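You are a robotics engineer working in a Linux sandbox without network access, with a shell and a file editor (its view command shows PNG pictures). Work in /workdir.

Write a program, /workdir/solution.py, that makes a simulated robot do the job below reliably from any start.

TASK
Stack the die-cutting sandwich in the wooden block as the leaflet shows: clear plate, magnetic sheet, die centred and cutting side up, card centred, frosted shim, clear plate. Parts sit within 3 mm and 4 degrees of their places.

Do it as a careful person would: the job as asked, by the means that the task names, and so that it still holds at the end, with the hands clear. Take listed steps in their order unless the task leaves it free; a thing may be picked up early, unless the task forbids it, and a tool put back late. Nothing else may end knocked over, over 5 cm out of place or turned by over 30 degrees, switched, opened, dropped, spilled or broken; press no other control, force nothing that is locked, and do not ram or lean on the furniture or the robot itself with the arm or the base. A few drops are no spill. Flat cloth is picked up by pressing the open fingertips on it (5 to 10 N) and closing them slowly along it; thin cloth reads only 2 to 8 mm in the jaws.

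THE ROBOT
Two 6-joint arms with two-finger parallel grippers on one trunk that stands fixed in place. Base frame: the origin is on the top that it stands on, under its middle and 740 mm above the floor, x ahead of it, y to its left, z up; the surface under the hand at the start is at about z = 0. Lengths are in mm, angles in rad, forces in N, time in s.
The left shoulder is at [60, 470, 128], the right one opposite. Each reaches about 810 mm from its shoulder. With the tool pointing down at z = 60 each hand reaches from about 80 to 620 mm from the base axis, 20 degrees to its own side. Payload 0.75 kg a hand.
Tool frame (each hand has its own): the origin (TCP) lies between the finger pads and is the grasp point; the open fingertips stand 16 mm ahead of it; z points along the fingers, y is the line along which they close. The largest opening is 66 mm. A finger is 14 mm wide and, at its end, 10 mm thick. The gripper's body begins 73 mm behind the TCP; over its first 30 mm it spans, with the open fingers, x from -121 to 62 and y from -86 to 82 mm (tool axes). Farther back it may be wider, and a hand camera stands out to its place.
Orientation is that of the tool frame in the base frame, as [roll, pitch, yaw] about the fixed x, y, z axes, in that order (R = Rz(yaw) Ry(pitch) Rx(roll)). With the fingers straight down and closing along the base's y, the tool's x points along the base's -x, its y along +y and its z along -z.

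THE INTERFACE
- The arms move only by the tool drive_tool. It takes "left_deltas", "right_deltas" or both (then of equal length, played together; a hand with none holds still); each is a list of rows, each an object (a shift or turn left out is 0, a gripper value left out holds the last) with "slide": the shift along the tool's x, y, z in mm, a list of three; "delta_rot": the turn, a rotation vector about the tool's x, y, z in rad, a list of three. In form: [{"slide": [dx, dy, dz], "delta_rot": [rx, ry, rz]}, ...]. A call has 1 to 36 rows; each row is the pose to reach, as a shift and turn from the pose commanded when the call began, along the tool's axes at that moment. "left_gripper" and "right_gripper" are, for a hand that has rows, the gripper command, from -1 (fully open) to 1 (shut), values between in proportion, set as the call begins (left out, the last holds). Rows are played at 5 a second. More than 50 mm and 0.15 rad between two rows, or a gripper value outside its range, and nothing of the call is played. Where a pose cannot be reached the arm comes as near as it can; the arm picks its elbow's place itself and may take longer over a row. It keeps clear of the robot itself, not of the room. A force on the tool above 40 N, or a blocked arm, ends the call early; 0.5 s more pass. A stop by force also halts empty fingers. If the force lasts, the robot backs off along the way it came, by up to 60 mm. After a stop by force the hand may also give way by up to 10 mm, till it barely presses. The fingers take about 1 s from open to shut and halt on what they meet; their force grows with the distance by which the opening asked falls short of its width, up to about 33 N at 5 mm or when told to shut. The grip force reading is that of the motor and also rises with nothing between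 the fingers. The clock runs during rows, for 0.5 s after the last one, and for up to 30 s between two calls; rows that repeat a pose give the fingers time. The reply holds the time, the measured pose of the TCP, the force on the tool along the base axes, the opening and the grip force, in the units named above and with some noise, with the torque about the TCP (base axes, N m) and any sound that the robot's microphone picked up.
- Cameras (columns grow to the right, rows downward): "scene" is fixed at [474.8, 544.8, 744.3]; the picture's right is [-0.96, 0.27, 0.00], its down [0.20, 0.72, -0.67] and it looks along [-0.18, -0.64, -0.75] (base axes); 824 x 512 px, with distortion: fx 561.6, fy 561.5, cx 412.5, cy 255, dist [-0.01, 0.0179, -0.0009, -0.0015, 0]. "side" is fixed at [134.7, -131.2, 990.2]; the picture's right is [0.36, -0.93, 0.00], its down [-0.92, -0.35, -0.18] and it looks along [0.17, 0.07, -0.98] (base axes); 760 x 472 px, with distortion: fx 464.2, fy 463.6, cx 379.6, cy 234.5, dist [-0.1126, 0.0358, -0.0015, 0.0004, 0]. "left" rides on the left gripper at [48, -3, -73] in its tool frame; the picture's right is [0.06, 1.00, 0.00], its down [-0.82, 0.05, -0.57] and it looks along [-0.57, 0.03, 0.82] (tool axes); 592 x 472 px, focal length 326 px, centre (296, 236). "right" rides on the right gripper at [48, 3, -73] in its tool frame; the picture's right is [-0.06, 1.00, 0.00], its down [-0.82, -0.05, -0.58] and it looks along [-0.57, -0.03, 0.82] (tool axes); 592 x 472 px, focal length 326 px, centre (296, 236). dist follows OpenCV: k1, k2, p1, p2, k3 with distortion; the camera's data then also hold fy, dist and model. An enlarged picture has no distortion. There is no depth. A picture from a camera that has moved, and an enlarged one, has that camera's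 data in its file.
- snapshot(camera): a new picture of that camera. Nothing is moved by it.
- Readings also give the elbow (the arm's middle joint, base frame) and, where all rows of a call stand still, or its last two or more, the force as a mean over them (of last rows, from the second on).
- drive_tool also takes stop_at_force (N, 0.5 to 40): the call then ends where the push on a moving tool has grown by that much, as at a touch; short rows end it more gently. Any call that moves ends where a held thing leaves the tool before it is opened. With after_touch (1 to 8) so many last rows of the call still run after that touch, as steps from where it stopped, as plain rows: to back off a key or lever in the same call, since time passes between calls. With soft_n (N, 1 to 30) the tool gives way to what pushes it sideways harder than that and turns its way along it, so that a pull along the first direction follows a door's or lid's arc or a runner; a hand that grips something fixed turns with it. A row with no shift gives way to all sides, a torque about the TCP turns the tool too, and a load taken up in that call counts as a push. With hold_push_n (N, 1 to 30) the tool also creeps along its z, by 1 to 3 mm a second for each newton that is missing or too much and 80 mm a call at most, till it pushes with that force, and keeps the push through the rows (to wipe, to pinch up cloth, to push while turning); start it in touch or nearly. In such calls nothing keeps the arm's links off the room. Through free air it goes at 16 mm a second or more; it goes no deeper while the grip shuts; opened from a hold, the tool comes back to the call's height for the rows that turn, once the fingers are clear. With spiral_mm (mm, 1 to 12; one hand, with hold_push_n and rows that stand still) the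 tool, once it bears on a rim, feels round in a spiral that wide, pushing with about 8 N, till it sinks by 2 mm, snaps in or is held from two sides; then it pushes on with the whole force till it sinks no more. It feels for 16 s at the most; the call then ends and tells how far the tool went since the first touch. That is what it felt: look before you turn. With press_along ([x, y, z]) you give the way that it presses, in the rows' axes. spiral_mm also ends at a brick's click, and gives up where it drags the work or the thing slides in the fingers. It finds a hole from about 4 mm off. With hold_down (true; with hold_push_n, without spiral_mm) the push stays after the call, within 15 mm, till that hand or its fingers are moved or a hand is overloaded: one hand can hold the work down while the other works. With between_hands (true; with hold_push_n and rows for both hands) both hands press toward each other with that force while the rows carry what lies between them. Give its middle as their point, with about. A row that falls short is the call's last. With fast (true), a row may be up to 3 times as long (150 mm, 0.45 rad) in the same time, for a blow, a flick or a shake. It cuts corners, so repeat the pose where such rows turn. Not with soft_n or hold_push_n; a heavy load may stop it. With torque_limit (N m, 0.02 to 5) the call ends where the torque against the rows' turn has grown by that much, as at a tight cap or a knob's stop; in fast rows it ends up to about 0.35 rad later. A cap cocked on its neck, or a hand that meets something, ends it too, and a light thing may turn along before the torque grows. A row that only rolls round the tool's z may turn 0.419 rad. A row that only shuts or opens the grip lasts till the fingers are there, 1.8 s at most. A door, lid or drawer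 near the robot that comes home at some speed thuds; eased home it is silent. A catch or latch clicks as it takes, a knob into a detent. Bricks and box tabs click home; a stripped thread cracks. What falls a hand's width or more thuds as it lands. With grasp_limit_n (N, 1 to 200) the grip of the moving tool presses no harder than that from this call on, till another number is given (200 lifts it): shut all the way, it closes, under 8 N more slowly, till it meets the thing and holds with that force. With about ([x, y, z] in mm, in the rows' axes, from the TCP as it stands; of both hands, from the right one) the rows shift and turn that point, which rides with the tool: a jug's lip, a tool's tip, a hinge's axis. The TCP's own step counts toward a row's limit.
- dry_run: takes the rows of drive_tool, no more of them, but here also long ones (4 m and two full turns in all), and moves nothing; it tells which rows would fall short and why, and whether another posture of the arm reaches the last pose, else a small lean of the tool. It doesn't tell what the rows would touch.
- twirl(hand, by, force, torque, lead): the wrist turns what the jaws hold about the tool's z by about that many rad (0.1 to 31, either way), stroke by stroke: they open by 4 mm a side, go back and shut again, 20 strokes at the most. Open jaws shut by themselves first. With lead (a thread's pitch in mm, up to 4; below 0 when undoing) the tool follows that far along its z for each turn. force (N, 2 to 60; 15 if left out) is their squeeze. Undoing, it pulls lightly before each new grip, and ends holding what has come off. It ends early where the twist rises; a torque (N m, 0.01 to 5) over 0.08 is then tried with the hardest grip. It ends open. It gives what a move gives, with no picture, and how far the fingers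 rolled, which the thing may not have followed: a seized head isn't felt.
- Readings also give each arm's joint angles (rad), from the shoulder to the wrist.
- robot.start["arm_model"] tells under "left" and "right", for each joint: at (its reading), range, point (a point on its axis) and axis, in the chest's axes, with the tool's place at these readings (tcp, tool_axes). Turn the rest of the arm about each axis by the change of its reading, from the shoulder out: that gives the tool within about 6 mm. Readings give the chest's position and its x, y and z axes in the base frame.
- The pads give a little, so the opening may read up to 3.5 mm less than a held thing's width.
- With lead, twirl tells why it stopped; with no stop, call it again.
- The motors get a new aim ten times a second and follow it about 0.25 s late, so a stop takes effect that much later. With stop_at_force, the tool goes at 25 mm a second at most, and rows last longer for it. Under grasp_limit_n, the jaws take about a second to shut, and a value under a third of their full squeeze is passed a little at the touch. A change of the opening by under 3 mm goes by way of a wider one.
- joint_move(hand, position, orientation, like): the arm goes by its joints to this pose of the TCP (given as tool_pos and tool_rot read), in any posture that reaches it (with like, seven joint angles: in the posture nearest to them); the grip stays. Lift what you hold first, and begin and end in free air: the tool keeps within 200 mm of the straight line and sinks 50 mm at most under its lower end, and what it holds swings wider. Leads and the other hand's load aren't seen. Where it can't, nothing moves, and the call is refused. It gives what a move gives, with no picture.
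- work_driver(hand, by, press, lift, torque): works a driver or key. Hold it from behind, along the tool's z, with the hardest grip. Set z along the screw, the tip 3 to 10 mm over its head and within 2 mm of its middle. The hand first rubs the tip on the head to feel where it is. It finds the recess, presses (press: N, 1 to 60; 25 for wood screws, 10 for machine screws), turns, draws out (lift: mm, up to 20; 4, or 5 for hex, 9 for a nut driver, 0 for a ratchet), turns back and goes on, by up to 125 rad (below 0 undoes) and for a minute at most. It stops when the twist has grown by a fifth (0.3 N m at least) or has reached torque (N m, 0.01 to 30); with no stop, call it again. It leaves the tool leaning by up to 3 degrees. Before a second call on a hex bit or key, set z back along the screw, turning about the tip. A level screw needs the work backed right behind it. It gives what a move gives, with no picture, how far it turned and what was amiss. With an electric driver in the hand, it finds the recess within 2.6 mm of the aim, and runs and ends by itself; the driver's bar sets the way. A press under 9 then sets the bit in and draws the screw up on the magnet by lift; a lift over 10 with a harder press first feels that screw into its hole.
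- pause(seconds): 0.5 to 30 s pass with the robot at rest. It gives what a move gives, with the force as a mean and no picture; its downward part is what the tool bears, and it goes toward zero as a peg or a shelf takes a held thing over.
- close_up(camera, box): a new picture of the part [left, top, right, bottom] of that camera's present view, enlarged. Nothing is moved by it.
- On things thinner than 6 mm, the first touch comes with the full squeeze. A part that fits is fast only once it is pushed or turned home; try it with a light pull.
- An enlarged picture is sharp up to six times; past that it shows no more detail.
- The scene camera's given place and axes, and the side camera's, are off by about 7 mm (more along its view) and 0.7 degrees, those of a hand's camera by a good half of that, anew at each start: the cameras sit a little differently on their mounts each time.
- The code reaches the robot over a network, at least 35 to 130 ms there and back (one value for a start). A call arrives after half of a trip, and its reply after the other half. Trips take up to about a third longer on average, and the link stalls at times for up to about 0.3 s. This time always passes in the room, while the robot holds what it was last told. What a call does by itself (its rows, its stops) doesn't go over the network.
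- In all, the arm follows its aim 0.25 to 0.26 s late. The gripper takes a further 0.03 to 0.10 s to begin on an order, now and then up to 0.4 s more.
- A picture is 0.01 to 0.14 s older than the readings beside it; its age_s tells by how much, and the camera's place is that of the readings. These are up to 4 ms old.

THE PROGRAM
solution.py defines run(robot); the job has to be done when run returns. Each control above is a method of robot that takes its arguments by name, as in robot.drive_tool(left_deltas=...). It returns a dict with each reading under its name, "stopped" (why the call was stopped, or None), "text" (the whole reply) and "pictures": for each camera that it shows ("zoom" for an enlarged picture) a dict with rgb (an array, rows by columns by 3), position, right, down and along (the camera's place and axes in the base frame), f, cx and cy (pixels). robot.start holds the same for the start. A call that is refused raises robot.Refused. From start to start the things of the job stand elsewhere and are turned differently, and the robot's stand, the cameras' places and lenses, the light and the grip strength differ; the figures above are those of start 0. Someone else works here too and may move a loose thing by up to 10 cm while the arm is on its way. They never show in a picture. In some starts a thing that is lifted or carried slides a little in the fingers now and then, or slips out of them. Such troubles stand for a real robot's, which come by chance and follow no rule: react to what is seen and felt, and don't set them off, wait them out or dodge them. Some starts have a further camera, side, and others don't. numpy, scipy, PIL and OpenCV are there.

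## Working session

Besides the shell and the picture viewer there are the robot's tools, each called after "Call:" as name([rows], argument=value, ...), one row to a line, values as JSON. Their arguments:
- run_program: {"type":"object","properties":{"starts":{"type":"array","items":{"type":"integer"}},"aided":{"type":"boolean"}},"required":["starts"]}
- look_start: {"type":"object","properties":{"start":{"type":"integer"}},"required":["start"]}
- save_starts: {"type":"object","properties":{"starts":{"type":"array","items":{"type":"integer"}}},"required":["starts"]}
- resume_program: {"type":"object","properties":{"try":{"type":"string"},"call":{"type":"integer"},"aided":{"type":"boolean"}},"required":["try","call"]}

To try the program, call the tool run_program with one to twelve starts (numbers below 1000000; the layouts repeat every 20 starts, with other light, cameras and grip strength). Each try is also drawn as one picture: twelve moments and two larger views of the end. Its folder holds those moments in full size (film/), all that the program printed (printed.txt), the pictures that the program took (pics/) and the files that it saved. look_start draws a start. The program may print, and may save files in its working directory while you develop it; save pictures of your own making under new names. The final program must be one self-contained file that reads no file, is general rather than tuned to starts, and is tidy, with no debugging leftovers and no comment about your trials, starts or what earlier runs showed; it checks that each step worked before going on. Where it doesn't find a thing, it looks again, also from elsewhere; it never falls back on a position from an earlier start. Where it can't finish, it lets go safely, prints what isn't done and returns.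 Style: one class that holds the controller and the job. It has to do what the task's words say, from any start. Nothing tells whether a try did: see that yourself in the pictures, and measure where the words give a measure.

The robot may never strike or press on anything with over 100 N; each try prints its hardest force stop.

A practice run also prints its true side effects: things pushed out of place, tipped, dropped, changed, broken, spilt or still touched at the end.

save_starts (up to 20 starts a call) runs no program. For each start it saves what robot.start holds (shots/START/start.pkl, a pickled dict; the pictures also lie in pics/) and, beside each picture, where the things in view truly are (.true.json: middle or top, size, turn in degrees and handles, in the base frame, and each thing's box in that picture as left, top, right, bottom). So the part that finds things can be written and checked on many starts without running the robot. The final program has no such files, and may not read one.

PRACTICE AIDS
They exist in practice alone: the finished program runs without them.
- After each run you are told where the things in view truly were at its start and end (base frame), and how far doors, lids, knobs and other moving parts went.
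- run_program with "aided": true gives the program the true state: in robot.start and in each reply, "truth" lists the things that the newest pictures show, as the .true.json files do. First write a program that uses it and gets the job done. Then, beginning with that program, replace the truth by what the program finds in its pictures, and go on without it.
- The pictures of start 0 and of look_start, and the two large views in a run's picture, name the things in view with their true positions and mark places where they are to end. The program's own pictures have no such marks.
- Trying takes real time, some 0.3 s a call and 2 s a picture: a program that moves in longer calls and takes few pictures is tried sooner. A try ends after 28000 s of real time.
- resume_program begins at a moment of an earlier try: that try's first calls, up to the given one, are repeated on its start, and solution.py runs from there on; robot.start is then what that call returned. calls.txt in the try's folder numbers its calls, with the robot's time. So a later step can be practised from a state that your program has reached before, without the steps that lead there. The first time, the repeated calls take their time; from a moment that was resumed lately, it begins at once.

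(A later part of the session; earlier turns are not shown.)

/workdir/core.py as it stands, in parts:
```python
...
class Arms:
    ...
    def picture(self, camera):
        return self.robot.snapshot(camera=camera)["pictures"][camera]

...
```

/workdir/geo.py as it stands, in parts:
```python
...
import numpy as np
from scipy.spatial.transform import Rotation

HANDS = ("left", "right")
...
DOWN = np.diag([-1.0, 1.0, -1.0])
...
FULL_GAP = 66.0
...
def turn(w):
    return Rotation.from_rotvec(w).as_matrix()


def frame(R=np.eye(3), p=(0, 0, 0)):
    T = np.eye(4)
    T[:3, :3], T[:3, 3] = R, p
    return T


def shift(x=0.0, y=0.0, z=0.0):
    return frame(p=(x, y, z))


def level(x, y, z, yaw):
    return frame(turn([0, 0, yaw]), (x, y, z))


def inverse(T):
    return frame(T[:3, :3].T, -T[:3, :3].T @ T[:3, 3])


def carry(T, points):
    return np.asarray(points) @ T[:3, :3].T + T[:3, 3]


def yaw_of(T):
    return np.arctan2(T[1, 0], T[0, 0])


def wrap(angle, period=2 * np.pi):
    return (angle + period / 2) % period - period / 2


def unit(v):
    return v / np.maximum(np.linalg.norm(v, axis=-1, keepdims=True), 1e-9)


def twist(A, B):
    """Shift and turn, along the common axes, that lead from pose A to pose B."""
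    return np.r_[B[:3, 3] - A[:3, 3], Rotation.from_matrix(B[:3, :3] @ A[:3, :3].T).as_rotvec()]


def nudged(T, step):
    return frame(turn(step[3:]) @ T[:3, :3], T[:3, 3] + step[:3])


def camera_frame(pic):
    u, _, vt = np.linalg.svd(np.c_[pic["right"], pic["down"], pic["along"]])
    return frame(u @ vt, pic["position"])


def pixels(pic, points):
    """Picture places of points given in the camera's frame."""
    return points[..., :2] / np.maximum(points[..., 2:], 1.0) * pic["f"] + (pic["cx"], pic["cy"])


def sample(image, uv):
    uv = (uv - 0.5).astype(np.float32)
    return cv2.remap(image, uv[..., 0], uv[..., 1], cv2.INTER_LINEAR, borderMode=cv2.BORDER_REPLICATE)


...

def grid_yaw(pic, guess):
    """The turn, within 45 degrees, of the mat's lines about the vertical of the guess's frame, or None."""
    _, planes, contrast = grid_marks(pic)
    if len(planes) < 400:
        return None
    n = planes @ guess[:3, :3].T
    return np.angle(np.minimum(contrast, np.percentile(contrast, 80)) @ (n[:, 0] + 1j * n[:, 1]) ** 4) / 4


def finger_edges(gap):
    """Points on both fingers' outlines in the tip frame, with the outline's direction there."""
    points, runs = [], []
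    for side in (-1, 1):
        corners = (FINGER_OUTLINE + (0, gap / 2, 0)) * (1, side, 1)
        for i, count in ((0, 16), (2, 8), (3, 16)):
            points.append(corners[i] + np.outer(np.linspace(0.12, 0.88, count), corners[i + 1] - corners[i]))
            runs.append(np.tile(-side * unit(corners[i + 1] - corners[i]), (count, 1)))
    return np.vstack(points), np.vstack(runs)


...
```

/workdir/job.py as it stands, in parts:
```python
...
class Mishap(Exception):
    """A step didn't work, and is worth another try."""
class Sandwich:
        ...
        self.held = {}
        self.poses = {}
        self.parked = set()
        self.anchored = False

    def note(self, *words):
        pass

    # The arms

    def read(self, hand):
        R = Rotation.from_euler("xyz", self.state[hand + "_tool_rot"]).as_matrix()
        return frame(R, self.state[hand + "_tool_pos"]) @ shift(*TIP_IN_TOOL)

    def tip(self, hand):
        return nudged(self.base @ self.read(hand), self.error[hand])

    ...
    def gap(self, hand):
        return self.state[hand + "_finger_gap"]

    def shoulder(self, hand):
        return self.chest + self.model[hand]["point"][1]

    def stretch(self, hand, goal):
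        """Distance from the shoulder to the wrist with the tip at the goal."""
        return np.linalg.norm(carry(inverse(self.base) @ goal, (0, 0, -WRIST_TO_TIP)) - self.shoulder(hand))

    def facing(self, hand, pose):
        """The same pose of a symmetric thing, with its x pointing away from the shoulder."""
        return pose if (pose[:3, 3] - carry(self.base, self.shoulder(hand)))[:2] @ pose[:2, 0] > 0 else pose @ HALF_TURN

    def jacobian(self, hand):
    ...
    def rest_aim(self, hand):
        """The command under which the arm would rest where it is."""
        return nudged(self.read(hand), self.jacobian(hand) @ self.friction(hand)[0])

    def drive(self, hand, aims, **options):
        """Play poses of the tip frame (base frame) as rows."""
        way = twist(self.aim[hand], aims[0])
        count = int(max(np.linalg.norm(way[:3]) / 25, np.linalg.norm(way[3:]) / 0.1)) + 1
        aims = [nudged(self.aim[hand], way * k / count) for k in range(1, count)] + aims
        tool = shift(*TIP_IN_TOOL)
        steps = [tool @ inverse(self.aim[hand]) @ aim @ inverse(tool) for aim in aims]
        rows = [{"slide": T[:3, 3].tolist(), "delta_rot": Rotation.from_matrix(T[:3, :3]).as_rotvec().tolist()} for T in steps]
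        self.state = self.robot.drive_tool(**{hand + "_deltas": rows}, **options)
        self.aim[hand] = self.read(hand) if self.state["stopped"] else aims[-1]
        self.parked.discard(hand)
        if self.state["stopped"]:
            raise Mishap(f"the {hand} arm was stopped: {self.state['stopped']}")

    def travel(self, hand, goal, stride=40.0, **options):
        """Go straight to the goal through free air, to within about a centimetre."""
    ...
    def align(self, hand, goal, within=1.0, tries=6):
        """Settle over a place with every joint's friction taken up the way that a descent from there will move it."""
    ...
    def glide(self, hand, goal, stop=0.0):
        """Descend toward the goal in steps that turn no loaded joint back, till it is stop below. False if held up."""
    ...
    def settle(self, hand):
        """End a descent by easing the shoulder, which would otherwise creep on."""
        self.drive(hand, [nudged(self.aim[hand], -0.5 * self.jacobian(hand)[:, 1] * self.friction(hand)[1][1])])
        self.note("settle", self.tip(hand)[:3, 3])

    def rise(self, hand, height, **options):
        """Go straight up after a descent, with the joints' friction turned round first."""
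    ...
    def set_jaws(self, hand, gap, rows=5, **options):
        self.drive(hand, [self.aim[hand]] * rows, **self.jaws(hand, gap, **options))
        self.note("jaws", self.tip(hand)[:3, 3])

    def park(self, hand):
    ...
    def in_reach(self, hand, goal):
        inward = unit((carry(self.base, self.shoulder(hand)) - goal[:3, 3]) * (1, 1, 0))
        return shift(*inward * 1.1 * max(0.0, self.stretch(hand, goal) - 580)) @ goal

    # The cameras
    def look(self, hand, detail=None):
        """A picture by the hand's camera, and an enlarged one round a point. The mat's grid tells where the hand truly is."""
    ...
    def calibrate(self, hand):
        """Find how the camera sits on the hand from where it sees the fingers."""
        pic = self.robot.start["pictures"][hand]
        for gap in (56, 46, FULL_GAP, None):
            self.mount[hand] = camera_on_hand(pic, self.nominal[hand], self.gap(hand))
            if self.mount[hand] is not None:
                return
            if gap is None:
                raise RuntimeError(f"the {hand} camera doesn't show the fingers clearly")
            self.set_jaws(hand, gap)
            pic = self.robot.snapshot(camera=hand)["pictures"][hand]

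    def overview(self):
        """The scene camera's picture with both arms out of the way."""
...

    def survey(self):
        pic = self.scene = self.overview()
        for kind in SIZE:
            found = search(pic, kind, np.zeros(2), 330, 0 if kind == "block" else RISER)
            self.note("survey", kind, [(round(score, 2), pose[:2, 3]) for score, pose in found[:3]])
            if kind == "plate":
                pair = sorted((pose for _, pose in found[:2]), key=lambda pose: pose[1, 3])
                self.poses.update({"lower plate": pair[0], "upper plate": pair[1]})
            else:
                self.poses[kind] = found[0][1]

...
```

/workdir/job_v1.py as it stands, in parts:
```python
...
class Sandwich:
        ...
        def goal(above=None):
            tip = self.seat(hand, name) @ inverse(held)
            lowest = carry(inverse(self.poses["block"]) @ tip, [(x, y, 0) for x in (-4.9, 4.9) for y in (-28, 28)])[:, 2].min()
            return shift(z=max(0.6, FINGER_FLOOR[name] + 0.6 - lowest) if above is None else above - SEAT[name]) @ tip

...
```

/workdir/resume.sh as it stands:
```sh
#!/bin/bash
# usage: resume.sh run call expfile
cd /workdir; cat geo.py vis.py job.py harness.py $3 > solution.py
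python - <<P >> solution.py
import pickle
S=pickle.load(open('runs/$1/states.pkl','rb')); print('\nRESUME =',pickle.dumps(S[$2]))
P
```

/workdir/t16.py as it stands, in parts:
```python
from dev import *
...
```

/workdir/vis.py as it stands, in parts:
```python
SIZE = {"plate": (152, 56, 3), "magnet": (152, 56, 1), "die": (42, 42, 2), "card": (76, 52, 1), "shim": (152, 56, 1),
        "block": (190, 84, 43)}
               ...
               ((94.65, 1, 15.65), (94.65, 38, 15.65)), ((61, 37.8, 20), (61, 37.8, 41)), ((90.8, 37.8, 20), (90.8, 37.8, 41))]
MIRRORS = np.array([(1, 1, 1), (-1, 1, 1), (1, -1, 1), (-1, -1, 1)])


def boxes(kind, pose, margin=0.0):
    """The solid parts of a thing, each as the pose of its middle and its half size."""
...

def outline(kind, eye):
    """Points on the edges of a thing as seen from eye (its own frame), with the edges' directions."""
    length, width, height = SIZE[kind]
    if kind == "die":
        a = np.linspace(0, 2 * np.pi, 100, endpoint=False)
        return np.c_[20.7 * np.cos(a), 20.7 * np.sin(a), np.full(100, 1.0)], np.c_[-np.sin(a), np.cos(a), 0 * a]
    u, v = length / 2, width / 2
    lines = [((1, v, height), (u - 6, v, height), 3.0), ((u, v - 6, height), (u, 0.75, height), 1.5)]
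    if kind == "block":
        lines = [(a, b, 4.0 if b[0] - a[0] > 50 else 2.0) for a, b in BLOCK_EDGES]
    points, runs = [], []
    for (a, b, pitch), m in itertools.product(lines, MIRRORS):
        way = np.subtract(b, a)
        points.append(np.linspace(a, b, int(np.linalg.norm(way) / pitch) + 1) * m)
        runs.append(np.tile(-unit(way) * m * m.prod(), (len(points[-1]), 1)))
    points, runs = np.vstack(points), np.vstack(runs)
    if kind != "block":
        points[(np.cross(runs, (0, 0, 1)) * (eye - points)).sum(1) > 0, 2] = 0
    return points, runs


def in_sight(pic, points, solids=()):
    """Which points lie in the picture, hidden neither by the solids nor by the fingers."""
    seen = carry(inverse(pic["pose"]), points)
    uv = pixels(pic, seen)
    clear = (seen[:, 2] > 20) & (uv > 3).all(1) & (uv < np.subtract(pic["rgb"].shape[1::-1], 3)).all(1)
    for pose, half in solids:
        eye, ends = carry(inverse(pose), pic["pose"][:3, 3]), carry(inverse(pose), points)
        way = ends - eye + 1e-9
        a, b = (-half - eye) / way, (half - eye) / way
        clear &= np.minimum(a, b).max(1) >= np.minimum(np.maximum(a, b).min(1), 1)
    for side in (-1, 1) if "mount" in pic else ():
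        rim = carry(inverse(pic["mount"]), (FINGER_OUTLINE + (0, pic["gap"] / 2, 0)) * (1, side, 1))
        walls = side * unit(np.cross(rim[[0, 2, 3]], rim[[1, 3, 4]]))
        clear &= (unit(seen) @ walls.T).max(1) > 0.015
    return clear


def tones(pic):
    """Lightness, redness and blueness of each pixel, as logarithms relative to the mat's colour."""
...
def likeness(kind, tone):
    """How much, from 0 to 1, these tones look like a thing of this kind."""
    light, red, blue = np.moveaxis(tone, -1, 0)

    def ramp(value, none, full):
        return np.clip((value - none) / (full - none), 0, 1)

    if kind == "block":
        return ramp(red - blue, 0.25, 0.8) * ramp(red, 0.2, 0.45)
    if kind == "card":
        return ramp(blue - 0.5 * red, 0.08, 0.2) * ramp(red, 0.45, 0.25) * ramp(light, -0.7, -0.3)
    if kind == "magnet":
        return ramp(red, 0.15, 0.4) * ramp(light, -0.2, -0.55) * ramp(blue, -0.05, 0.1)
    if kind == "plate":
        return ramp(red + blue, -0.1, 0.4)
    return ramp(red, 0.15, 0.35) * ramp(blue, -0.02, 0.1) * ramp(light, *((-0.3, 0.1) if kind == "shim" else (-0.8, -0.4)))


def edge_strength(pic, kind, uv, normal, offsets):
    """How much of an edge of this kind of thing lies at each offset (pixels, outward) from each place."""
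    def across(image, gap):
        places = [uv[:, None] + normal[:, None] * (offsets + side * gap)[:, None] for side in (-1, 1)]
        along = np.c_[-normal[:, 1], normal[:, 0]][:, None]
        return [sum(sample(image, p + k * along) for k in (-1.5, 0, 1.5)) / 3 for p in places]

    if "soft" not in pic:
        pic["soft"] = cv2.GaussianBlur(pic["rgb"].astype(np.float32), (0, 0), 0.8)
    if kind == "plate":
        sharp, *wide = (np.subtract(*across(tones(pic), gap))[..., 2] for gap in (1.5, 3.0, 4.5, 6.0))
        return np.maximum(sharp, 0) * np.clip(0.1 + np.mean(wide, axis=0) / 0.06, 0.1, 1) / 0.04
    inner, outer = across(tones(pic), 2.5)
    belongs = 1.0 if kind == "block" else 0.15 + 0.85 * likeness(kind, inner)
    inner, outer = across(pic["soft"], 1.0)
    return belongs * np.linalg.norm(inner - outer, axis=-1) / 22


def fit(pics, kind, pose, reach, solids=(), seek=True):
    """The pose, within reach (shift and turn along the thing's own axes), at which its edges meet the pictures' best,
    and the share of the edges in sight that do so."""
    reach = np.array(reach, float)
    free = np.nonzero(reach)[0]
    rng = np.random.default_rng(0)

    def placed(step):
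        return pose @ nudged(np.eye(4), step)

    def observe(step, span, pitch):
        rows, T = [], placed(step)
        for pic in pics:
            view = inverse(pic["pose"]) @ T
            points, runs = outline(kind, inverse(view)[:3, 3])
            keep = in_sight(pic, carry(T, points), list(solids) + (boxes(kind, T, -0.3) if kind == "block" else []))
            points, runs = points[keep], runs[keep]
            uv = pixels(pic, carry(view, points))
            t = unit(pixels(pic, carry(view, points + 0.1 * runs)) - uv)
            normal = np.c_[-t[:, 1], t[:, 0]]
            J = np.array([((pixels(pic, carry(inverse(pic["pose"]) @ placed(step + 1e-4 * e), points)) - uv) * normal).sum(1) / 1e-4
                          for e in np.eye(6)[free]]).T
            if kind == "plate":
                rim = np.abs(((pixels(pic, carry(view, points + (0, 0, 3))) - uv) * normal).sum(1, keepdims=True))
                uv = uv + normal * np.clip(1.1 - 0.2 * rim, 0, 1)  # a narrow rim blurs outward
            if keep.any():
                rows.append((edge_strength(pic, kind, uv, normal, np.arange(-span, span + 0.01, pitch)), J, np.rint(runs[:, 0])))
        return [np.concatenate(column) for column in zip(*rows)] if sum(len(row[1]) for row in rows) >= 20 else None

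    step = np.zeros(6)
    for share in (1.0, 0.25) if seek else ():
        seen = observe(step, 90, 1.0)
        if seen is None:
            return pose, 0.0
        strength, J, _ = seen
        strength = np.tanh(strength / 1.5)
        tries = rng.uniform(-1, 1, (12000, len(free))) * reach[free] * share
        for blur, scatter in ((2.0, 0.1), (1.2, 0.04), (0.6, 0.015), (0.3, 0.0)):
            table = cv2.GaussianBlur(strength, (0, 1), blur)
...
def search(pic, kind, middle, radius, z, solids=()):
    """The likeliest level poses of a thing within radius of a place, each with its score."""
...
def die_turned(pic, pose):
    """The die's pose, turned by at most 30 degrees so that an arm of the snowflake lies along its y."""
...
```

```bash
cd /workdir; cp job.py job_v2.py; cp vis.py vis_v2.py
python - <<'E'
import re
g=open('geo.py').read()
a=g.index('def grid_yaw'); b=g.index('def finger_edges')
g=g[:a]+g[b:]
g=g.replace("from scipy.spatial.transform import Rotation","from scipy.optimize import linprog\nfrom scipy.spatial.transform import Rotation")
g=g.replace('''def camera_frame(pic):''','''def ramp(value, none, full):
    return np.clip((value - none) / (full - none), 0, 1)


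def camera_frame(pic):''')
open('geo.py','w').write(g)
v=open('vis.py').read()
v=v.replace('''    def ramp(value, none, full):
        return np.clip((value - none) / (full - none), 0, 1)

''','').replace('''np.moveaxis(tone, -1, 0)

    if kind''','''np.moveaxis(tone, -1, 0)
    if kind''')
v=v.replace('''MIRRORS = np.array([(1, 1, 1), (-1, 1, 1), (1, -1, 1), (-1, -1, 1)])
''','''MIRRORS = np.array([(1, 1, 1), (-1, 1, 1), (1, -1, 1), (-1, -1, 1)])
MAT_HALF = np.array([150, 310, 4.5])
RISER = 8.0
''')
v=v.replace('''def outline(kind, eye):''','''def risers(kind, home):
    """The small blocks on which a part lies at first."""
    apart, length, width = {"die": (0, 22, 22), "card": (20, 8, 32)}.get(kind, (45, 10, 36))
    return [(home @ shift(side * apart, 0, -RISER / 2), np.array([length, width, RISER]) / 2) for side in (-1, 1)]


def crossing(solid, start, way):
    """At which multiples of their ways some lines enter and leave a solid."""
    pose, half = solid
    start, way = carry(inverse(pose), start), way @ pose[:3, :3] + 1e-9
    a, b = (-half - start) / way, (half - start) / way
    return np.minimum(a, b).max(-1), np.maximum(a, b).min(-1)


def heights(solids, points, margin=0.0):
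    """The height of the highest solid, or else of the table, within a margin round each point's plumb line."""
    top = np.full(points.shape[:-1], -2 * MAT_HALF[2])
    for pose, half in solids:
        enter, leave = crossing((pose, half + (margin, margin, 0)), points * (1, 1, 0), np.array([0, 0, 1.0]))
        top = np.where(enter < leave, np.maximum(top, leave), top)
    return top


def resting(kind, pose, solids):
    """The pose in which a thing comes to lie when it is let down on the solids at this place."""
    flat = level(*pose[:2, 3], 0, yaw_of(pose))
    if kind == "block":
        return flat
    points = np.mgrid[-1:1:31j, -1:1:15j, 0:1].reshape(3, -1).T * (np.array(SIZE[kind]) / 2 - 1.5)
    points = points[np.linalg.norm(points, axis=1) < (20 if kind == "die" else np.inf)]
    dx, dy, z = linprog([0, 0, 1], -(points + (0, 0, 1)), -heights(solids, carry(flat, points)), bounds=(None, None)).x
    return flat @ frame(turn([np.arctan(dy), -np.arctan(dx), 0]), (0, 0, z))


def outline(kind, eye):''')
v=v.replace('''    for pose, half in solids:
        eye, ends = carry(inverse(pose), pic["pose"][:3, 3]), carry(inverse(pose), points)
        way = ends - eye + 1e-9
        a, b = (-half - eye) / way, (half - eye) / way
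        clear &= np.minimum(a, b).max(1) >= np.minimum(np.maximum(a, b).min(1), 1)
''','''    for solid in solids:
        enter, leave = crossing(solid, pic["pose"][:3, 3], points - pic["pose"][:3, 3])
        clear &= enter >= np.minimum(leave, 1)
''')
v=v.replace('''def edge_strength(pic, kind, uv, normal, offsets):''','''def edge_strength(pic, kind, uv, normal, offsets, veiled):''')
v=v.replace('''    if kind == "plate":
        sharp, *wide = (np.subtract(*across(tones(pic), gap))[..., 2] for gap in (1.5, 3.0, 4.5, 6.0))
        return np.maximum(sharp, 0) * np.clip(0.1 + np.mean(wide, axis=0) / 0.06, 0.1, 1) / 0.04
''','''    if veiled:
        light, red, _ = np.moveaxis(np.subtract(*across(cv2.GaussianBlur(tones(pic), (0, 0), 1.0), 1.5)), -1, 0)
        return np.maximum(-red, 0) * (np.abs(light) < 0.08) / 0.012
    if kind == "plate":
        inner, outer = across(tones(pic), 1.5)
        wide = np.mean([np.subtract(*across(tones(pic), gap))[..., 2] for gap in (3.0, 4.5, 6.0)], axis=0)
        bluer = (inner - outer)[..., 2] * np.clip(0.1 + wide / 0.06, 0.1, 1) / 0.04
        dimmer = np.minimum((outer - inner)[..., 0] / 0.1, 1.5) * ramp(outer[..., 0], 0.2, 0.4) * ramp(inner[..., 0], -0.05, 0.1)
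        return np.maximum(np.maximum(bluer, dimmer), 0)
''')
v=v.replace('def fit(pics, kind, pose, reach, solids=(), seek=True):','def fit(pics, kind, pose, reach, solids=(), veiled=False):')
v=v.replace('''    reach = np.array(reach, float)
''','''    reach = np.array(reach, float) * (1, 1, 1, 1, 1, kind != "die")
''')
v=v.replace('np.arange(-span, span + 0.01, pitch)), J,','np.arange(-span, span + 0.01, pitch), veiled), J,')
v=v.replace('for share in (1.0, 0.25) if seek else ():','for share in (1.0, 0.25):')
v+='''

def rim_shows(pic, seat):
    """Whether a clear plate lies in this seat on the shim: its far rim then shows as a dim bluish band past the shim's end."""
    places = np.mgrid[66:81:0.25, -18:19:2, 3:4][..., 0].transpose(1, 2, 0)
    if (inverse(seat) @ pic["pose"])[0, 3] > 0:
        places = places * (-1, 1, 1)
    places = carry(seat, places)
    light, _, blue = sample(tones(pic), pixels(pic, carry(inverse(pic["pose"]), places))).mean(1).T
    band = 66 + np.nonzero((blue > blue[0] - 0.08) & (light < light[0] - 0.25))[0] / 4
    return in_sight(pic, places.reshape(-1, 3)).mean() > 0.9 and len(band) >= 4 and abs(band[-1] - 75.7) < 2.2
'''
open('vis.py','w').write(v)

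j=open('job.py').read()
a=j.index('    # The arms'); b=j.index('    def survey(self):')
arms=j[a:b]
arms=arms.replace('''    def facing(self, hand, pose):
        """The same pose of a symmetric thing, with its x pointing away from the shoulder."""
        return pose if (pose[:3, 3] - carry(self.base, self.shoulder(hand)))[:2] @ pose[:2, 0] > 0 else pose @ HALF_TURN
''','''    def outward(self, hand, pose):
        return unit((pose[:3, 3] - carry(self.base, self.shoulder(hand))) * (1, 1, 0))

    def facing(self, hand, pose, grip=frame(DOWN)):
        """The same pose of a symmetric thing, so turned that a hand with this grip on it faces away from the shoulder."""
        return pose if self.outward(hand, pose) @ (pose @ grip)[:3, 0] < 0 else pose @ HALF_TURN
''')
arms=arms.replace('''        inward = unit((carry(self.base, self.shoulder(hand)) - goal[:3, 3]) * (1, 1, 0))
        return shift(*inward * 1.1 * max(0.0, self.stretch(hand, goal) - 580)) @ goal
''','''        return shift(*self.outward(hand, goal) * 1.1 * min(0.0, 580 - self.stretch(hand, goal))) @ goal

    def use(self, hand):
        for other in set(HANDS) - {hand}:
            self.park(other)
        self.hand = hand
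''')
arms=arms.replace('raise Mishap(','raise RuntimeError(')
open('arms.py','w').write(arms)
E
cat > head.py <<'E'


STACK = ("lower plate", "magnet", "die", "card", "shim", "upper plate")
SEAT = dict(zip(STACK, (26, 29, 30, 32, 33, 34)))
GRIP_DEPTH = dict(zip(STACK, (3.0, 2.0, 0.0, 1.8, 2.0, 0.5)))
DROP = dict(zip(STACK, (2.0, 2.0, 0.3, 2.0, 2.5, 2.5)))
SQUEEZE = dict(zip(STACK, (25, 25, 15, 10, 20, 25)))
CARRY_HEIGHT = 64.0
WRIST_TO_TIP = 216.0
HALF_TURN = level(0, 0, 0, np.pi)


def kind_of(name):
    return name.split()[-1]


def offset(pose, place):
    """Shift and turn, along a place's own axes, from it to the pose of a symmetric thing."""
    pose = inverse(place) @ pose
    return twist(np.eye(4), pose if pose[0, 0] > 0 else pose @ HALF_TURN)


def grip_on(along, lean, spin, depth):
    """The tip frame in a part's frame, with the fingertips' lowest corners so deep under it."""
    return frame(turn([0, 0, spin]) @ turn([0, -lean, 0]) @ DOWN, (along, 0, 4.9 * abs(np.sin(lean)) - depth))


def hand_points(width, opening):
    """Points on the underside of the hand (tip frame), with the jaws anywhere from this width to so much wider."""
    fingers = [(x, side * (width / 2 + y), -up) for up in (0, 4, 9, 16, 26, 40) for side in (-1, 1)
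               for x in np.linspace(-4.9 - 0.364 * up, 4.9 + 0.2 * up, 3) for y in np.linspace(0, opening / 2 + 1.9 + 0.437 * up, 4)]
    return np.vstack([fingers, np.mgrid[-121:62:5j, -86:86:5j, -79:-78].reshape(3, -1).T])


class Sandwich:
    def __init__(self, robot):
        self.robot = robot
        self.state = robot.start
        self.model = robot.start["arm_model"]
        self.chest = np.array(robot.start["chest position"], float)
        self.base = shift(z=-2 * MAT_HALF[2])
        self.bias = {h: np.zeros(6) for h in HANDS}
        self.aim = {h: self.rest_aim(h) for h in HANDS}
        self.error = {h: np.zeros(6) for h in HANDS}
        self.nominal = {h: inverse(self.read(h)) @ camera_frame(robot.start["pictures"][h]) for h in HANDS}
        self.mount, self.swing_middle, self.parked = {}, {}, set()
        self.scene, self.anchored = None, False
        self.poses, self.homes, self.taken_from = {}, {}, {}
        self.placings = dict.fromkeys(STACK, 0)
        self.hand = self.held = self.hold = self.unsure = self.just_seen = None

    def note(self, *words):
        pass

E
cat > tail.py <<'E'
    def survey(self):
        """Find everything roughly in the scene camera's picture."""
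        self.scene = self.overview()
        for kind in SIZE:
            found = [pose for _, pose in search(self.scene, kind, np.zeros(2), 330, 0 if kind == "block" else RISER)]
            if kind == "plate":
                self.poses["lower plate"], self.poses["upper plate"] = sorted(found[:2], key=lambda pose: pose[1, 3])
            else:
                self.poses[kind] = found[0] @ level(0, 0, 0, np.pi / 2 * (kind == "die"))
        self.homes = {name: self.poses[name] for name in STACK}

    # Where things are

    def solids(self, but, opaque=False):
        """What things can lie on and the hand can meet, or what hides things."""
        solids = [box for name, pose in self.poses.items() if name not in (but, self.held) and not (opaque and "plate" in name)
                  for box in boxes(kind_of(name), pose, -0.3 * opaque)]
        if opaque:
            return solids + self.load(self.tip(self.hand)) * (but != self.held)
        return solids + [(shift(z=-MAT_HALF[2]), MAT_HALF)] + [box for name, home in self.homes.items() for box in risers(name, home)]

    def load(self, tip):
        return boxes(self.held, tip @ self.hold, 1.0) if self.held in SIZE else []

    def seat(self, name):
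        return self.poses["block"] @ shift(z=SEAT[name])

    def on_block(self, pose):
        return (np.abs(offset(pose, self.poses["block"])[:2]) < (70, 35)).all() and pose[2, 3] > 20

    def seated(self, name):
        """Whether the part lies in its place. One that has been set right before is judged more mildly."""
        off = offset(self.poses[name], self.seat(name))
        limit = min(1.4 + 0.4 * self.placings[name], 2.7) if name == "die" else 2.7
        return np.hypot(*off[:2]) < limit and abs(off[2]) < 2.5 and np.hypot(*off[3:5]) < 0.05 and abs(off[5]) < 0.058

    def block_is_at(self, pose):
        """Note the block's pose; what lies on it goes along."""
        old = self.poses["block"]
        pose = pose if pose[:3, 0] @ old[:3, 0] > 0 else pose @ HALF_TURN
        for name in [name for name in STACK if self.on_block(self.poses[name])] + ["block"]:
            self.poses[name] = pose @ inverse(old) @ self.poses[name]

    def viewpoint(self, name, pose, rank=0):
        """A place for the hand from which its camera has as much as possible of a thing in sight, past what the hand holds."""
        hand, kind = self.hand, kind_of(name)
        points = carry(pose, outline(kind, (0, 0, 1000))[0])
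        if self.on_block(pose):
            pose, kind = self.poses["block"], "block"
        radial, lengthwise = np.arctan2(*self.outward(hand, pose)[1::-1]), yaw_of(self.facing(hand, pose))
        height = 100 if kind == "block" else 75 + max(pose[2, 3] - RISER, 0)
        options = []
        for yaw, aside in itertools.product((lengthwise, radial), (0, -45, 45, -85, 85)):
            tip = self.in_reach(hand, level(*pose[:2, 3], 0, yaw) @ frame(DOWN, (35 - SIZE[kind][0] / 2, aside, height)))
            view = {**self.robot.start["pictures"][hand], "pose": tip @ self.mount[hand], "mount": self.mount[hand],
                    "gap": self.gap(hand) if self.held else FULL_GAP}
            seen = in_sight(view, points, self.load(tip)).mean()
            options.append((abs(aside) / 600 + 0.1 * abs(wrap(yaw - lengthwise)) * (kind != "die") - seen, tip))
        return sorted(options, key=lambda option: option[0])[rank][1]

    def fitted(self, pics, name, guess, reach):
        """A fit that doesn't take another part's edges for those of a clear plate."""
        pose, share = fit(pics[:1 + (name == "die")], kind_of(name), guess, reach, self.solids(name, opaque=True))
        if "plate" in name:
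            twins = [other for other in STACK if other != name and SIZE[kind_of(other)][0] > 100
                     and (np.abs(offset(pose, self.poses[other])) < (9, 4, 12, 0.2, 0.1, 0.05)).all()]
            if twins:
                on_shim = name == STACK[-1] and "shim" in twins and rim_shows(pics[-1], self.seat(name))
                return self.seat(name), share * on_shim
        return pose, share

    def lying_near(self, pics, name, guess):
        """The pose of a thing that lies near the guess, on what is under it there, and how well its edges are met."""
        kind, solids = kind_of(name), self.solids(name)
        pose, share = self.fitted(pics, name, resting(kind, guess, solids), (12, 12, 0, 0, 0, 0.12))
        rest = resting(kind, pose, solids)
        if np.abs(offset(rest, pose) / (1, 1, 1, 0.02, 0.02, 1))[2:5].max() > 0.5:
            pose, share = self.fitted(pics, name, rest, (8, 8, 0, 0, 0, 0.05))
        if share < 0.8 and kind != "die":
            loose = (3, 3, 3, 0.03, 0.03, 0.02) if kind == "block" else (10, 10, 14, 0.3, 0.15, 0.1)
            free, met = self.fitted(pics, name, pose, loose)
            if met > share + 0.15 and free[2, 3] > resting(kind, free, solids)[2, 3] - 4:
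                return free, met - 0.1
        return pose, share

    def recognise(self, pics, name, place):
        """The thing's pose in these pictures, at this place or round about, or None."""
        kind = kind_of(name)
        pose, share = self.lying_near(pics, name, place)
        self.note("recognise", name, pose[:3, 3], np.degrees(offset(pose, level(0, 0, 0, 0))[3:]), share)
        if share < 0.7:
            found = [option for z in ((0,) if kind == "block" else (0, RISER, 22, 40))
                     for option in search(pics[0], kind, place[:3, 3], 150, z, self.load(self.tip(self.hand)))[:3]]
            guesses = [guess for _, guess in sorted(found, key=lambda option: -option[0])[:6]]
            pose, share = max([(pose, share)] + [self.lying_near(pics, name, guess) for guess in guesses], key=lambda option: option[1])
            self.note("searched", name, pose[:3, 3], np.degrees(offset(pose, level(0, 0, 0, 0))[3:]), share)
        if share < 0.55:
            return None
        if kind == "die":
            return die_turned(pics[0], pose @ level(0, 0, 0, yaw_of(self.poses[name]) - yaw_of(pose)))
        return pose

    def places(self, name):
        """Where to look for a thing, the likeliest place first."""
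        last = self.poses[name]
        origin = self.taken_from.get(name, last)
        yield last
        yield nudged(last, np.r_[twist(last, origin)[:2] / 2, 0, 0, 0, 0])
        yield origin
        for _, pose in search(self.overview(), kind_of(name), np.zeros(2), 360, 0)[:3]:
            yield pose

    def view(self, name, place, rank):
        """Look at a place from close by, and note the thing's pose if it shows."""
        hand = self.hand
        if name != "block" and self.on_block(place) and np.hypot(*offset(place, self.seat(name))[:2]) < 15:
            place = self.seat(name)
        self.travel(hand, self.viewpoint(name, place, rank), **({} if self.held else self.jaws(hand, FULL_GAP)))
        detail = {"die": 0, STACK[-1]: 75}.get(name) if name in self.taken_from else None
        pics = self.look(hand, None if detail is None else carry(self.facing(hand, place), (detail, 0, 2)))
        if name != "block" and self.on_block(place):
            pose, share = fit(pics[:1], "block", self.poses["block"], (4, 4, 0, 0, 0, 0.03), self.solids("block", opaque=True))
            if share > 0.55:
                self.block_is_at(pose)
            elif (pose := self.recognise(pics, "block", self.poses["block"])) is not None:
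                self.block_is_at(pose)
                place = self.poses[name]
        pose = self.recognise(pics, name, place)
        if pose is None:
            return False
        if name == "block":
            self.block_is_at(pose)
            return True
        self.poses[name] = pose
        if name not in self.taken_from and np.abs(offset(pose, self.homes[name])[:3] / (15, 15, 1)).max() < 1:
            self.homes[name] = pose
        if name in STACK[-2:] and self.seated(name):
            pose, share = fit(pics[:1], "card", self.poses["card"], (12, 6, 0, 0, 0, 0.12), veiled=True)
            self.note("veiled card", offset(pose, self.seat("card"))[[0, 1, 5]] * (1, 1, 57.3), share)
            if share > 0.6:
                self.poses["card"] = pose
        if self.on_block(self.poses[name]):
            self.note("OFFSET", name, offset(self.poses[name], self.seat(name)) * (1, 1, 1, 57.3, 57.3, 57.3), self.seated(name))
        return True

    def locate(self, name):
        """Find a thing with the hand's camera. What shows at the picture's side is looked at again from over it."""
        for rank, place in enumerate(self.places(name)):
            if self.view(name, place, rank % 3):
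                if np.hypot(*offset(self.poses[name], place)[:2]) < 25 or self.view(name, self.poses[name], 0):
                    return
        raise RuntimeError(f"the {name} isn't to be found")

    # Taking and setting down

    def clearance(self, name, tip, opening):
        """How far the hand could sink from this pose."""
        points = carry(tip, hand_points(SIZE[kind_of(name)][1], opening))
        return (points[:, 2] - heights(self.solids(name), points, 1.5)).min()

    def plan(self, name, target):
        """The cost, hand and grip with which the part is best taken where it lies and set down at the target."""
        kind, options = kind_of(name), []
        spins = np.radians((-105, -75, 75, 105) if kind == "die" else (0,))
        alongs = np.arange(-0.8, 0.81, 0.1) * SIZE[kind][0] / 2 if kind != "die" else (0,)
        for hand, along, lean, spin in itertools.product(HANDS, alongs, np.radians(np.arange(-20, 41, 5)), spins):
            grip = grip_on(along, lean, spin, GRIP_DEPTH[name])
            tips = [self.facing(hand, pose, grip) @ grip for pose in (self.poses[name], target)]
            stretches = np.array([self.stretch(hand, shift(z=20) @ tip) for tip in tips])
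            cost = (np.maximum(stretches - (545, 520), 0) ** 2).sum() / 400 + 3 * np.maximum(stretches - 585, 0).sum()
            cost += sum(np.arccos(min(1, -tip[2, 2])) ** 2 + 0.5 * (1 + self.outward(hand, tip) @ tip[:3, 0]) ** 2 * 0.03 for tip in tips) / 0.058
            options.append((cost + (along / 15) ** 2 + 0.7 * (hand != self.hand), hand, grip, tips))
        best = (np.inf, None, None)
        for cost, hand, grip, (taking, setting) in sorted(options, key=lambda option: option[0]):
            if cost >= best[0]:
                break
            short = max(0.0, 0.8 - self.clearance(name, taking, 12))
            if short < GRIP_DEPTH[name] + 1.2 and self.clearance(name, shift(z=GRIP_DEPTH[name] + 1) @ setting, 7) > 0:
                best = min(best, (cost + 2 * short, hand, grip), key=lambda option: option[0])
        if best[1]:
            self.note("plan", name, best[0], best[1], best[2][:3, 3], np.degrees(np.arcsin(best[2][0, 2])), np.degrees(yaw_of(best[2])))
        return best

    def pick(self, name, grip):
        """Take the part by its long edges and note its pose in the tip frame."""
        hand, kind = self.hand, kind_of(name)
        width = SIZE[kind][1]
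        pose = self.facing(hand, self.poses[name], grip)
        self.travel(hand, self.in_reach(hand, shift(z=max(28, 55 * self.crowded(pose) - pose[2, 3])) @ pose @ grip), **self.jaws(hand, width + 12))
        self.look(hand)
        self.align(hand, shift(z=14) @ pose @ grip, within=1.5)
        pose, share = fit(self.look(hand), kind, pose, (4, 4, 0, 0, 0, 0.02), self.solids(name, opaque=True))
        self.note("hover", name, pose[:3, 3], share)
        if share < 0.25:
            raise RuntimeError(f"the {name} is no longer where it was")
        room = self.clearance(name, pose @ grip, 12)
        lies_flat = room + GRIP_DEPTH[name] < 0.8
        self.unsure, self.taken_from[name] = name, pose
        self.glide(hand, shift(z=-room - 1 if lies_flat else max(0.6, 1.0 - room)) @ pose @ grip)
        self.settle(hand)
        self.set_jaws(hand, 0, rows=8, grasp_limit_n=SQUEEZE[name])
        self.held, self.hold = name, inverse(self.tip(hand)) @ pose
        self.hold[1, 3] = 0
        self.note("shut", name, self.gap(hand), twist(grip, inverse(self.hold)), lies_flat, room)
        if not self.holding():
            raise RuntimeError(f"the fingers missed the {name}")
        self.rise(hand, 20)

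    def crowded(self, pose):
        return (np.abs(offset(pose, self.poses["block"])[:2]) < (135, 85)).all()

    def holding(self):
        return abs(self.gap(self.hand) + 0.8 - SIZE[kind_of(self.held)][1]) < 2.5 and self.state[self.hand + "_gripper_force"] > 1.5

    def see_held(self, pics):
        """Find how the part sits in the fingers now."""
        kind, tip = kind_of(self.held), self.tip(self.hand)
        if not self.holding():
            raise RuntimeError(f"the {self.held} slipped out")
        believed = tip @ self.hold
        pose, share = fit(pics, kind, believed, (2, 0.5, 0, 0, 0, 0.01) if kind == "die" else (2, 0.5, 0.7, 0, 0.02, 0.01))
        if share < 0.7:
            slid = fit(pics[:1], kind, believed, (10, 1, 3, 0.05, 0.15, 0.03))[0]
            slid, met = fit(pics, kind, slid, (1.5, 0.5, 0.7, 0, 0.02, 0.01))
            self.note("slid?", twist(np.eye(4), inverse(believed) @ slid) * (1, 1, 1, 57.3, 57.3, 57.3), met, share)
            if met > share + 0.1:
                pose, share = slid, met
        if kind == "die":
            pose = die_turned(pics[0], pose)
        self.note("held", twist(np.eye(4), inverse(believed) @ pose) * (1, 1, 1, 57.3, 57.3, 57.3), share, self.gap(self.hand))
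        if share > 0.45:
            self.hold = inverse(tip) @ pose

    def over(self, target, height=None):
        """The pose of the tip that holds its part over the target: at the given height, or else where it is let go."""
        tip = target @ inverse(self.hold)
        if height is not None:
            return shift(z=height - target[2, 3]) @ tip
        return shift(z=max(DROP[self.held], min(DROP[self.held], 1.0) - self.clearance(self.held, tip, 7))) @ tip

    def carry_over(self, target):
        """Lift the part over the block's height and take it to above the target."""
        hand = self.hand
        points = carry(self.tip(hand) @ self.hold, outline(kind_of(self.held), (0, 0, -1000))[0])
        if points[:, 2].min() < CARRY_HEIGHT - 8:
            self.travel(hand, self.in_reach(hand, shift(z=CARRY_HEIGHT - points[:, 2].min()) @ self.tip(hand)), stride=20)
        self.travel(hand, self.in_reach(hand, self.over(target, CARRY_HEIGHT)), stride=25)
        self.see_held(self.look(hand))

    def sight_in(self, reach):
        """See where the block is and how the part sits in the fingers. False if the block isn't where it was."""
        block, tip = self.poses["block"], self.tip(self.hand)
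        ahead = carry(tip @ self.hold, (0, 0, 0)) - tip[:3, 0] * (SIZE[kind_of(self.held)][0] / 2 if self.held != "die" else 0)
        pics = self.look(self.hand, ahead if self.held in ("die", "card") else carry(block, (75, 0, 40)))
        self.see_held(pics)
        pose, share = fit(pics, "block", block, (reach, reach, 0, 0, 0, reach / 150), self.solids("block", opaque=True))
        self.note("block", twist(block, pose), share)
        if share > 0.55:
            self.block_is_at(pose)
        return share > 0.45

    def let_go(self, pose):
        self.rise(self.hand, 20, **self.jaws(self.hand, SIZE[kind_of(self.held)][1] + 7))
        self.poses[self.held], self.held = pose, None

    def lay_aside(self):
        """Put the held part back on its risers."""
        hand, name = self.hand, self.held
        target = self.facing(hand, resting(kind_of(name), self.homes[name], self.solids(name)), inverse(self.hold))
        self.carry_over(target)
        self.align(hand, shift(z=14) @ self.over(target), within=2)
        self.glide(hand, self.over(target))
        self.settle(hand)
        self.let_go(target)

    def place(self):
        """Lower the held part into its seat, and go round again where it doesn't arrive there well."""
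        hand, name, located = self.hand, self.held, False
        for attempt in range(5):
            self.poses["block"] = self.facing(hand, self.poses["block"], inverse(self.hold))
            if self.stretch(hand, self.over(self.seat(name), 53)) > 592:
                return self.lay_aside()
            self.carry_over(self.seat(name))
            self.align(hand, self.over(self.seat(name), 53))
            if not self.sight_in(3) and not located:
                self.rise(hand, 25)
                self.locate("block")
                located = True
                continue
            self.glide(hand, self.over(self.seat(name)), stop=5.0)
            self.sight_in(1.5)
            self.glide(hand, self.over(self.seat(name)))
            self.settle(hand)
            off = twist(self.tip(hand), self.over(self.seat(name)))
            self.note("gate", name, off[:3], np.degrees(off[3:]))
            if np.hypot(*off[:2]) < 1.3 + 0.3 * attempt and off[2] > -2 - 0.5 * attempt:
                self.placings[name] += 1
                return self.let_go(self.seat(name))
            self.rise(hand, 25)
        self.lay_aside()

    def recover(self):
        """Get the hand clear after a step has failed, and note what it may have lost."""
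        hand, jaws = self.hand, {}
        if self.held and not self.holding():
            self.poses[self.held] = resting(kind_of(self.held), self.tip(hand) @ self.hold, self.solids(self.held))
            if self.gap(hand) > 5 and self.state[hand + "_gripper_force"] > 1.5:
                jaws = self.jaws(hand, self.gap(hand) + 7)
                self.set_jaws(hand, self.gap(hand) + 7, rows=2)
            self.held = None
        self.just_seen = None
        if self.tip(hand)[2, 3] < 80:
            self.drive(hand, [shift(z=up) @ self.rest_aim(hand) for up in (8, 20, 35, 45)])

    # The job

    def next_part(self):
        """The part to be moved next and whether it goes to its seat, or is in the way there. None when all is done."""
        for i, name in enumerate(STACK):
            if not self.seated(name):
                in_the_way = [later for later in STACK[i + 1:] if self.on_block(self.poses[later])]
                return (in_the_way[-1], False) if in_the_way else (name, True)
        return None, False

    def step(self):
        """Do the next thing that is needed. False when nothing is."""
        name, to_seat = self.next_part()
        if self.held:
            self.place() if to_seat and name == self.held else self.lay_aside()
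        elif self.unsure:
            self.locate(self.unsure)
            self.just_seen, self.unsure = self.unsure, None
        elif name is None:
            return False
        else:
            _, hand, grip = self.plan(name, self.seat(name) if to_seat else self.homes[name])
            if hand is None:
                raise RuntimeError(f"there is no way to take the {name}")
            self.use(hand)
            if name != self.just_seen:
                self.unsure = name
            else:
                self.just_seen = None
                self.pick(name, grip)
                self.place() if to_seat else self.lay_aside()
        return True

    def run(self):
        for hand in HANDS:
            self.calibrate(hand)
        self.survey()
        self.use(self.plan(STACK[0], self.seat(STACK[0]))[1])
        self.unsure = "block"
        for _ in range(70):
            try:
                if not self.step():
                    break
            except (RuntimeError, self.robot.Refused) as trouble:
                print("TROUBLE", trouble)
                self.troubles = getattr(self, "troubles", 0) + 1
                if self.troubles > 12:
                    break
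                self.recover()
        self.park(self.hand)
        print("not done:", [name for name in STACK if not self.seated(name)])


def run(robot):
    Sandwich(robot).run()
E
cat > build.sh <<'E'
#!/bin/bash
cd /workdir; cat head.py arms.py tail.py > job.py; cat geo.py vis.py job.py ${1-harness.py} > solution.py; python -c "import ast;ast.parse(open('solution.py').read())"; wc -l solution.py
E
sed -i 's/^cd \/workdir; cat geo.py/cd \/workdir; cat head.py arms.py tail.py > job.py; cat geo.py/' resume.sh
./build.sh; python - <<'E'
import pickle
s=pickle.load(open('/workdir/shots/0/start.pkl','rb')); print(s['arm_model']['left']['range'])
E
python t16.py | grep -v "as plate" | grep plate
```

```text
1216 solution.py
[[-3.05433, 3.05433], [-1.81514, 1.22173], [0.0, 0.0], [0.03491, 3.10669], [-3.05433, 3.05433], [-1.8326, 2.19911], [-3.05433, 3.05433]]
start10 9 plate blk 0.87 0.85 [ 0.09  0.08 -0.01] | [0.11 0.72 0.03] 0.83 | 6: [ 1.03  0.79 -0.41 -0.26  0.28  0.07] 0.85 1.1s
start10 59 plate blk 0.86 0.82 [ 0.02  0.26 -0.04] | [ 0.38  0.59 -0.08] 0.98 | 6: [-0.16  0.71 -1.51 -0.68  0.59  0.03] 0.50 1.3s
start2 9 plate blk 0.79 0.76 [0.15 0.07 0.04] | [-0.14 -0.35  0.16] 0.88 | 6: [-0.88 -0.34  0.04 -0.09 -0.49  0.24] 1.00 1.0s
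start2 57 plate blk 0.90 0.89 [ 0.04  0.18 -0.04] | [-0.49  0.43  0.2 ] 1.00 | 6: [-0.33  0.49 -0.31 -0.18 -0.12  0.21] 0.98 0.9s
start3 9 plate blk 0.86 0.84 [-0.33 -0.09  0.04] | [-0.66  0.2  -0.26] 0.98 | 6: [-0.35  0.   -1.22 -0.21 -0.73 -0.11] 0.90 1.2s
start3 61 plate blk 0.90 0.88 [0.11 0.12 0.01] | [ 0.   -0.23 -0.17] 1.00 | 6: [ 0.43 -0.17 -0.86  0.04 -0.37 -0.19] 0.60 0.9s
```

```bash
cd /workdir; python - <<'E'
t=open('tail.py').read()
t=t.replace('''            _, hand, grip = self.plan(name, self.seat(name) if to_seat else self.homes[name])
            if hand is None:
''','''            cost, hand, grip = self.plan(name, self.seat(name) if to_seat else self.homes[name])
            if cost > 30 and np.hypot(*offset(self.poses[name], self.homes[name])[:2]) > 20:
                (cost, hand, grip), to_seat = self.plan(name, self.homes[name]), False
            if hand is None:
''')
open('tail.py','w').write(t)
E
./build.sh
cat > sm.sh <<'E'
#!/bin/bash
# usage: sm.sh run...   short summary
for r in "$@"; do echo "== $r $(tail -1 runs/$r/calls.txt | cut -d' ' -f1-3)"; grep -h "TROUBLE\|OFFSET\|searched\|not done\|Error\|slid?" runs/$r/trace.txt | sed 's/  */ /g; s/\[ /[/g; s/; the commanded pose is now the measured one//; s/TROUBLE the \(left\|right\) arm was stopped: stopped in row/STOP/' | cut -c1-130; done
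E
chmod +x sm.sh
```

```text
1218 solution.py
```

Call:
run_program(starts=[0,13,7], aided=true)

```text
start 0: the program ran to its end; ended at 578 s after 366 calls; force stops 0; side effects: none; picture: runs/023_start0/film.png
truly, at the start (base frame, mm): lay-up block middle [299.0, -50.0, 31.0], turned -13.0 degrees; narrow cutting plate middle [288.0, 178.0, 19.0], turned -89.0 degrees; narrow magnetic sheet middle [424.0, -240.0, 18.0], turned -89.0 degrees; snowflake die middle [440.0, 30.0, 18.0], turned -89.0 degrees; card panel middle [441.0, -75.0, 18.0], turned -89.0 degrees; narrow frosted shim middle [418.0, 180.0, 18.0], turned -89.0 degrees; narrow cutting plate middle [294.0, -242.0, 19.0], turned -89.0 degrees; green project board middle [366.0, -31.0, 9.0], turned -89.0 degrees; sandwich leaflet middle [638.0, -42.0, 133.0], turned -89.0 degrees
truly, at the end (base frame, mm): lay-up block middle [296.0, -48.0, 31.0], turned -13.0 degrees; narrow cutting plate middle [288.0, 178.0, 19.0], turned -89.0 degrees; narrow magnetic sheet middle [296.0, -49.0, 39.0], turned 168.0 degrees; snowflake die middle [297.0, -50.0, 40.0], turned 168.0 degrees; card panel middle [296.0, -50.0, 42.0], turned 168.0 degrees; narrow frosted shim middle [380.0, 121.0, 14.0], turned -69.0 degrees; narrow cutting plate middle [296.0, -49.0, 37.0], turned 167.0 degrees
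ped in row 9 (left hand): the held thing left the tool; the commanded pose is now the measured one []
TROUBLE the left arm was stopped: stopped in row 9 (left hand): the held thing left the tool; the commanded pose is now the measured one
TROUBLE there is no way to take the shim
TROUBLE there is no way to take the shim
TROUBLE there is no way to take the shim
TROUBLE there is no way to take the shim
TROUBLE there is no way to take the shim
TROUBLE there is no way to take the shim
TROUBLE there is no way to take the shim
TROUBLE there is no way to take the shim
not done: ['shim', 'upper plate']

start 13: the program ran to its end; ended at 509 s after 371 calls; force stops 0; side effects: none; picture: runs/023_start13/film.png
truly, at the start (base frame, mm): lay-up block middle [263.0, 64.0, 31.0], turned 134.0 degrees; narrow cutting plate middle [282.0, 255.0, 19.0], turned -96.0 degrees; narrow magnetic sheet middle [368.0, -176.0, 18.0], turned -96.0 degrees; snowflake die middle [415.0, 90.0, 18.0], turned -96.0 degrees; card panel middle [405.0, -14.0, 18.0], turned -96.0 degrees; narrow frosted shim middle [411.0, 242.0, 18.0], turned -96.0 degrees; narrow cutting plate middle [238.0, -163.0, 19.0], turned -96.0 degrees; green project board middle [335.0, 38.0, 9.0], turned -96.0 degrees; sandwich leaflet middle [634.0, 21.0, 133.0], turned -89.0 degrees
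truly, at the end (base frame, mm): lay-up block middle [261.0, 62.0, 31.0], turned 133.0 degrees; narrow cutting plate middle [262.0, 62.0, 45.0], turned -46.0 degrees; narrow magnetic sheet middle [261.0, 63.0, 39.0], turned -47.0 degrees; snowflake die middle [262.0, 62.0, 40.0], turned 134.0 degrees; card panel middle [261.0, 62.0, 42.0], turned -47.0 degrees; narrow frosted shim middle [262.0, 61.0, 43.0], turned -47.0 degrees; narrow cutting plate middle [261.0, 61.0, 37.0], turned -47.0 degrees
   !! 71 drive_tool stopped in row 1 (right hand): the held thing left the tool; the commanded pose is now the measured one []
TROUBLE the right arm was stopped: stopped in row 1 (right hand): the held thing left the tool; the commanded pose is now the measured one
not done: []

start 7: the program ran to its end; ended at 251 s after 140 calls; force stops 0; side effects: none; picture: runs/023_start7/film.png
truly, at the start (base frame, mm): lay-up block middle [221.0, 19.0, 31.0], turned -99.0 degrees; narrow cutting plate middle [182.0, 209.0, 19.0], turned -90.0 degrees; narrow magnetic sheet middle [316.0, -210.0, 18.0], turned -90.0 degrees; snowflake die middle [333.0, 60.0, 18.0], turned -90.0 degrees; card panel middle [334.0, -45.0, 18.0], turned -90.0 degrees; narrow frosted shim middle [312.0, 210.0, 18.0], turned -90.0 degrees; narrow cutting plate middle [186.0, -211.0, 19.0], turned -90.0 degrees; green project board middle [259.0, 0.0, 9.0], turned -90.0 degrees; sandwich leaflet middle [535.0, 11.0, 133.0], turned -87.0 degrees
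truly, at the end (base frame, mm): lay-up block middle [221.0, 19.0, 31.0], turned -99.0 degrees; narrow cutting plate middle [182.0, 209.0, 19.0], turned -90.0 degrees; narrow magnetic sheet middle [220.0, 19.0, 39.0], turned -99.0 degrees; snowflake die middle [221.0, 19.0, 40.0], turned -98.0 degrees; card panel middle [286.0, -22.0, 10.0], turned -95.0 degrees; narrow frosted shim middle [312.0, 210.0, 18.0], turned -90.0 degrees; narrow cutting plate middle [221.0, 19.0, 37.0], turned -98.0 degrees
ld thing left the tool; the commanded pose is now the measured one
TROUBLE there is no way to take the card
TROUBLE there is no way to take the card
TROUBLE there is no way to take the card
TROUBLE there is no way to take the card
TROUBLE there is no way to take the card
TROUBLE there is no way to take the card
TROUBLE there is no way to take the card
TROUBLE there is no way to take the card
TROUBLE there is no way to take the card
TROUBLE there is no way to take the card
TROUBLE there is no way to take the card
TROUBLE there is no way to take the card
not done: ['card', 'shim', 'upper plate']
```

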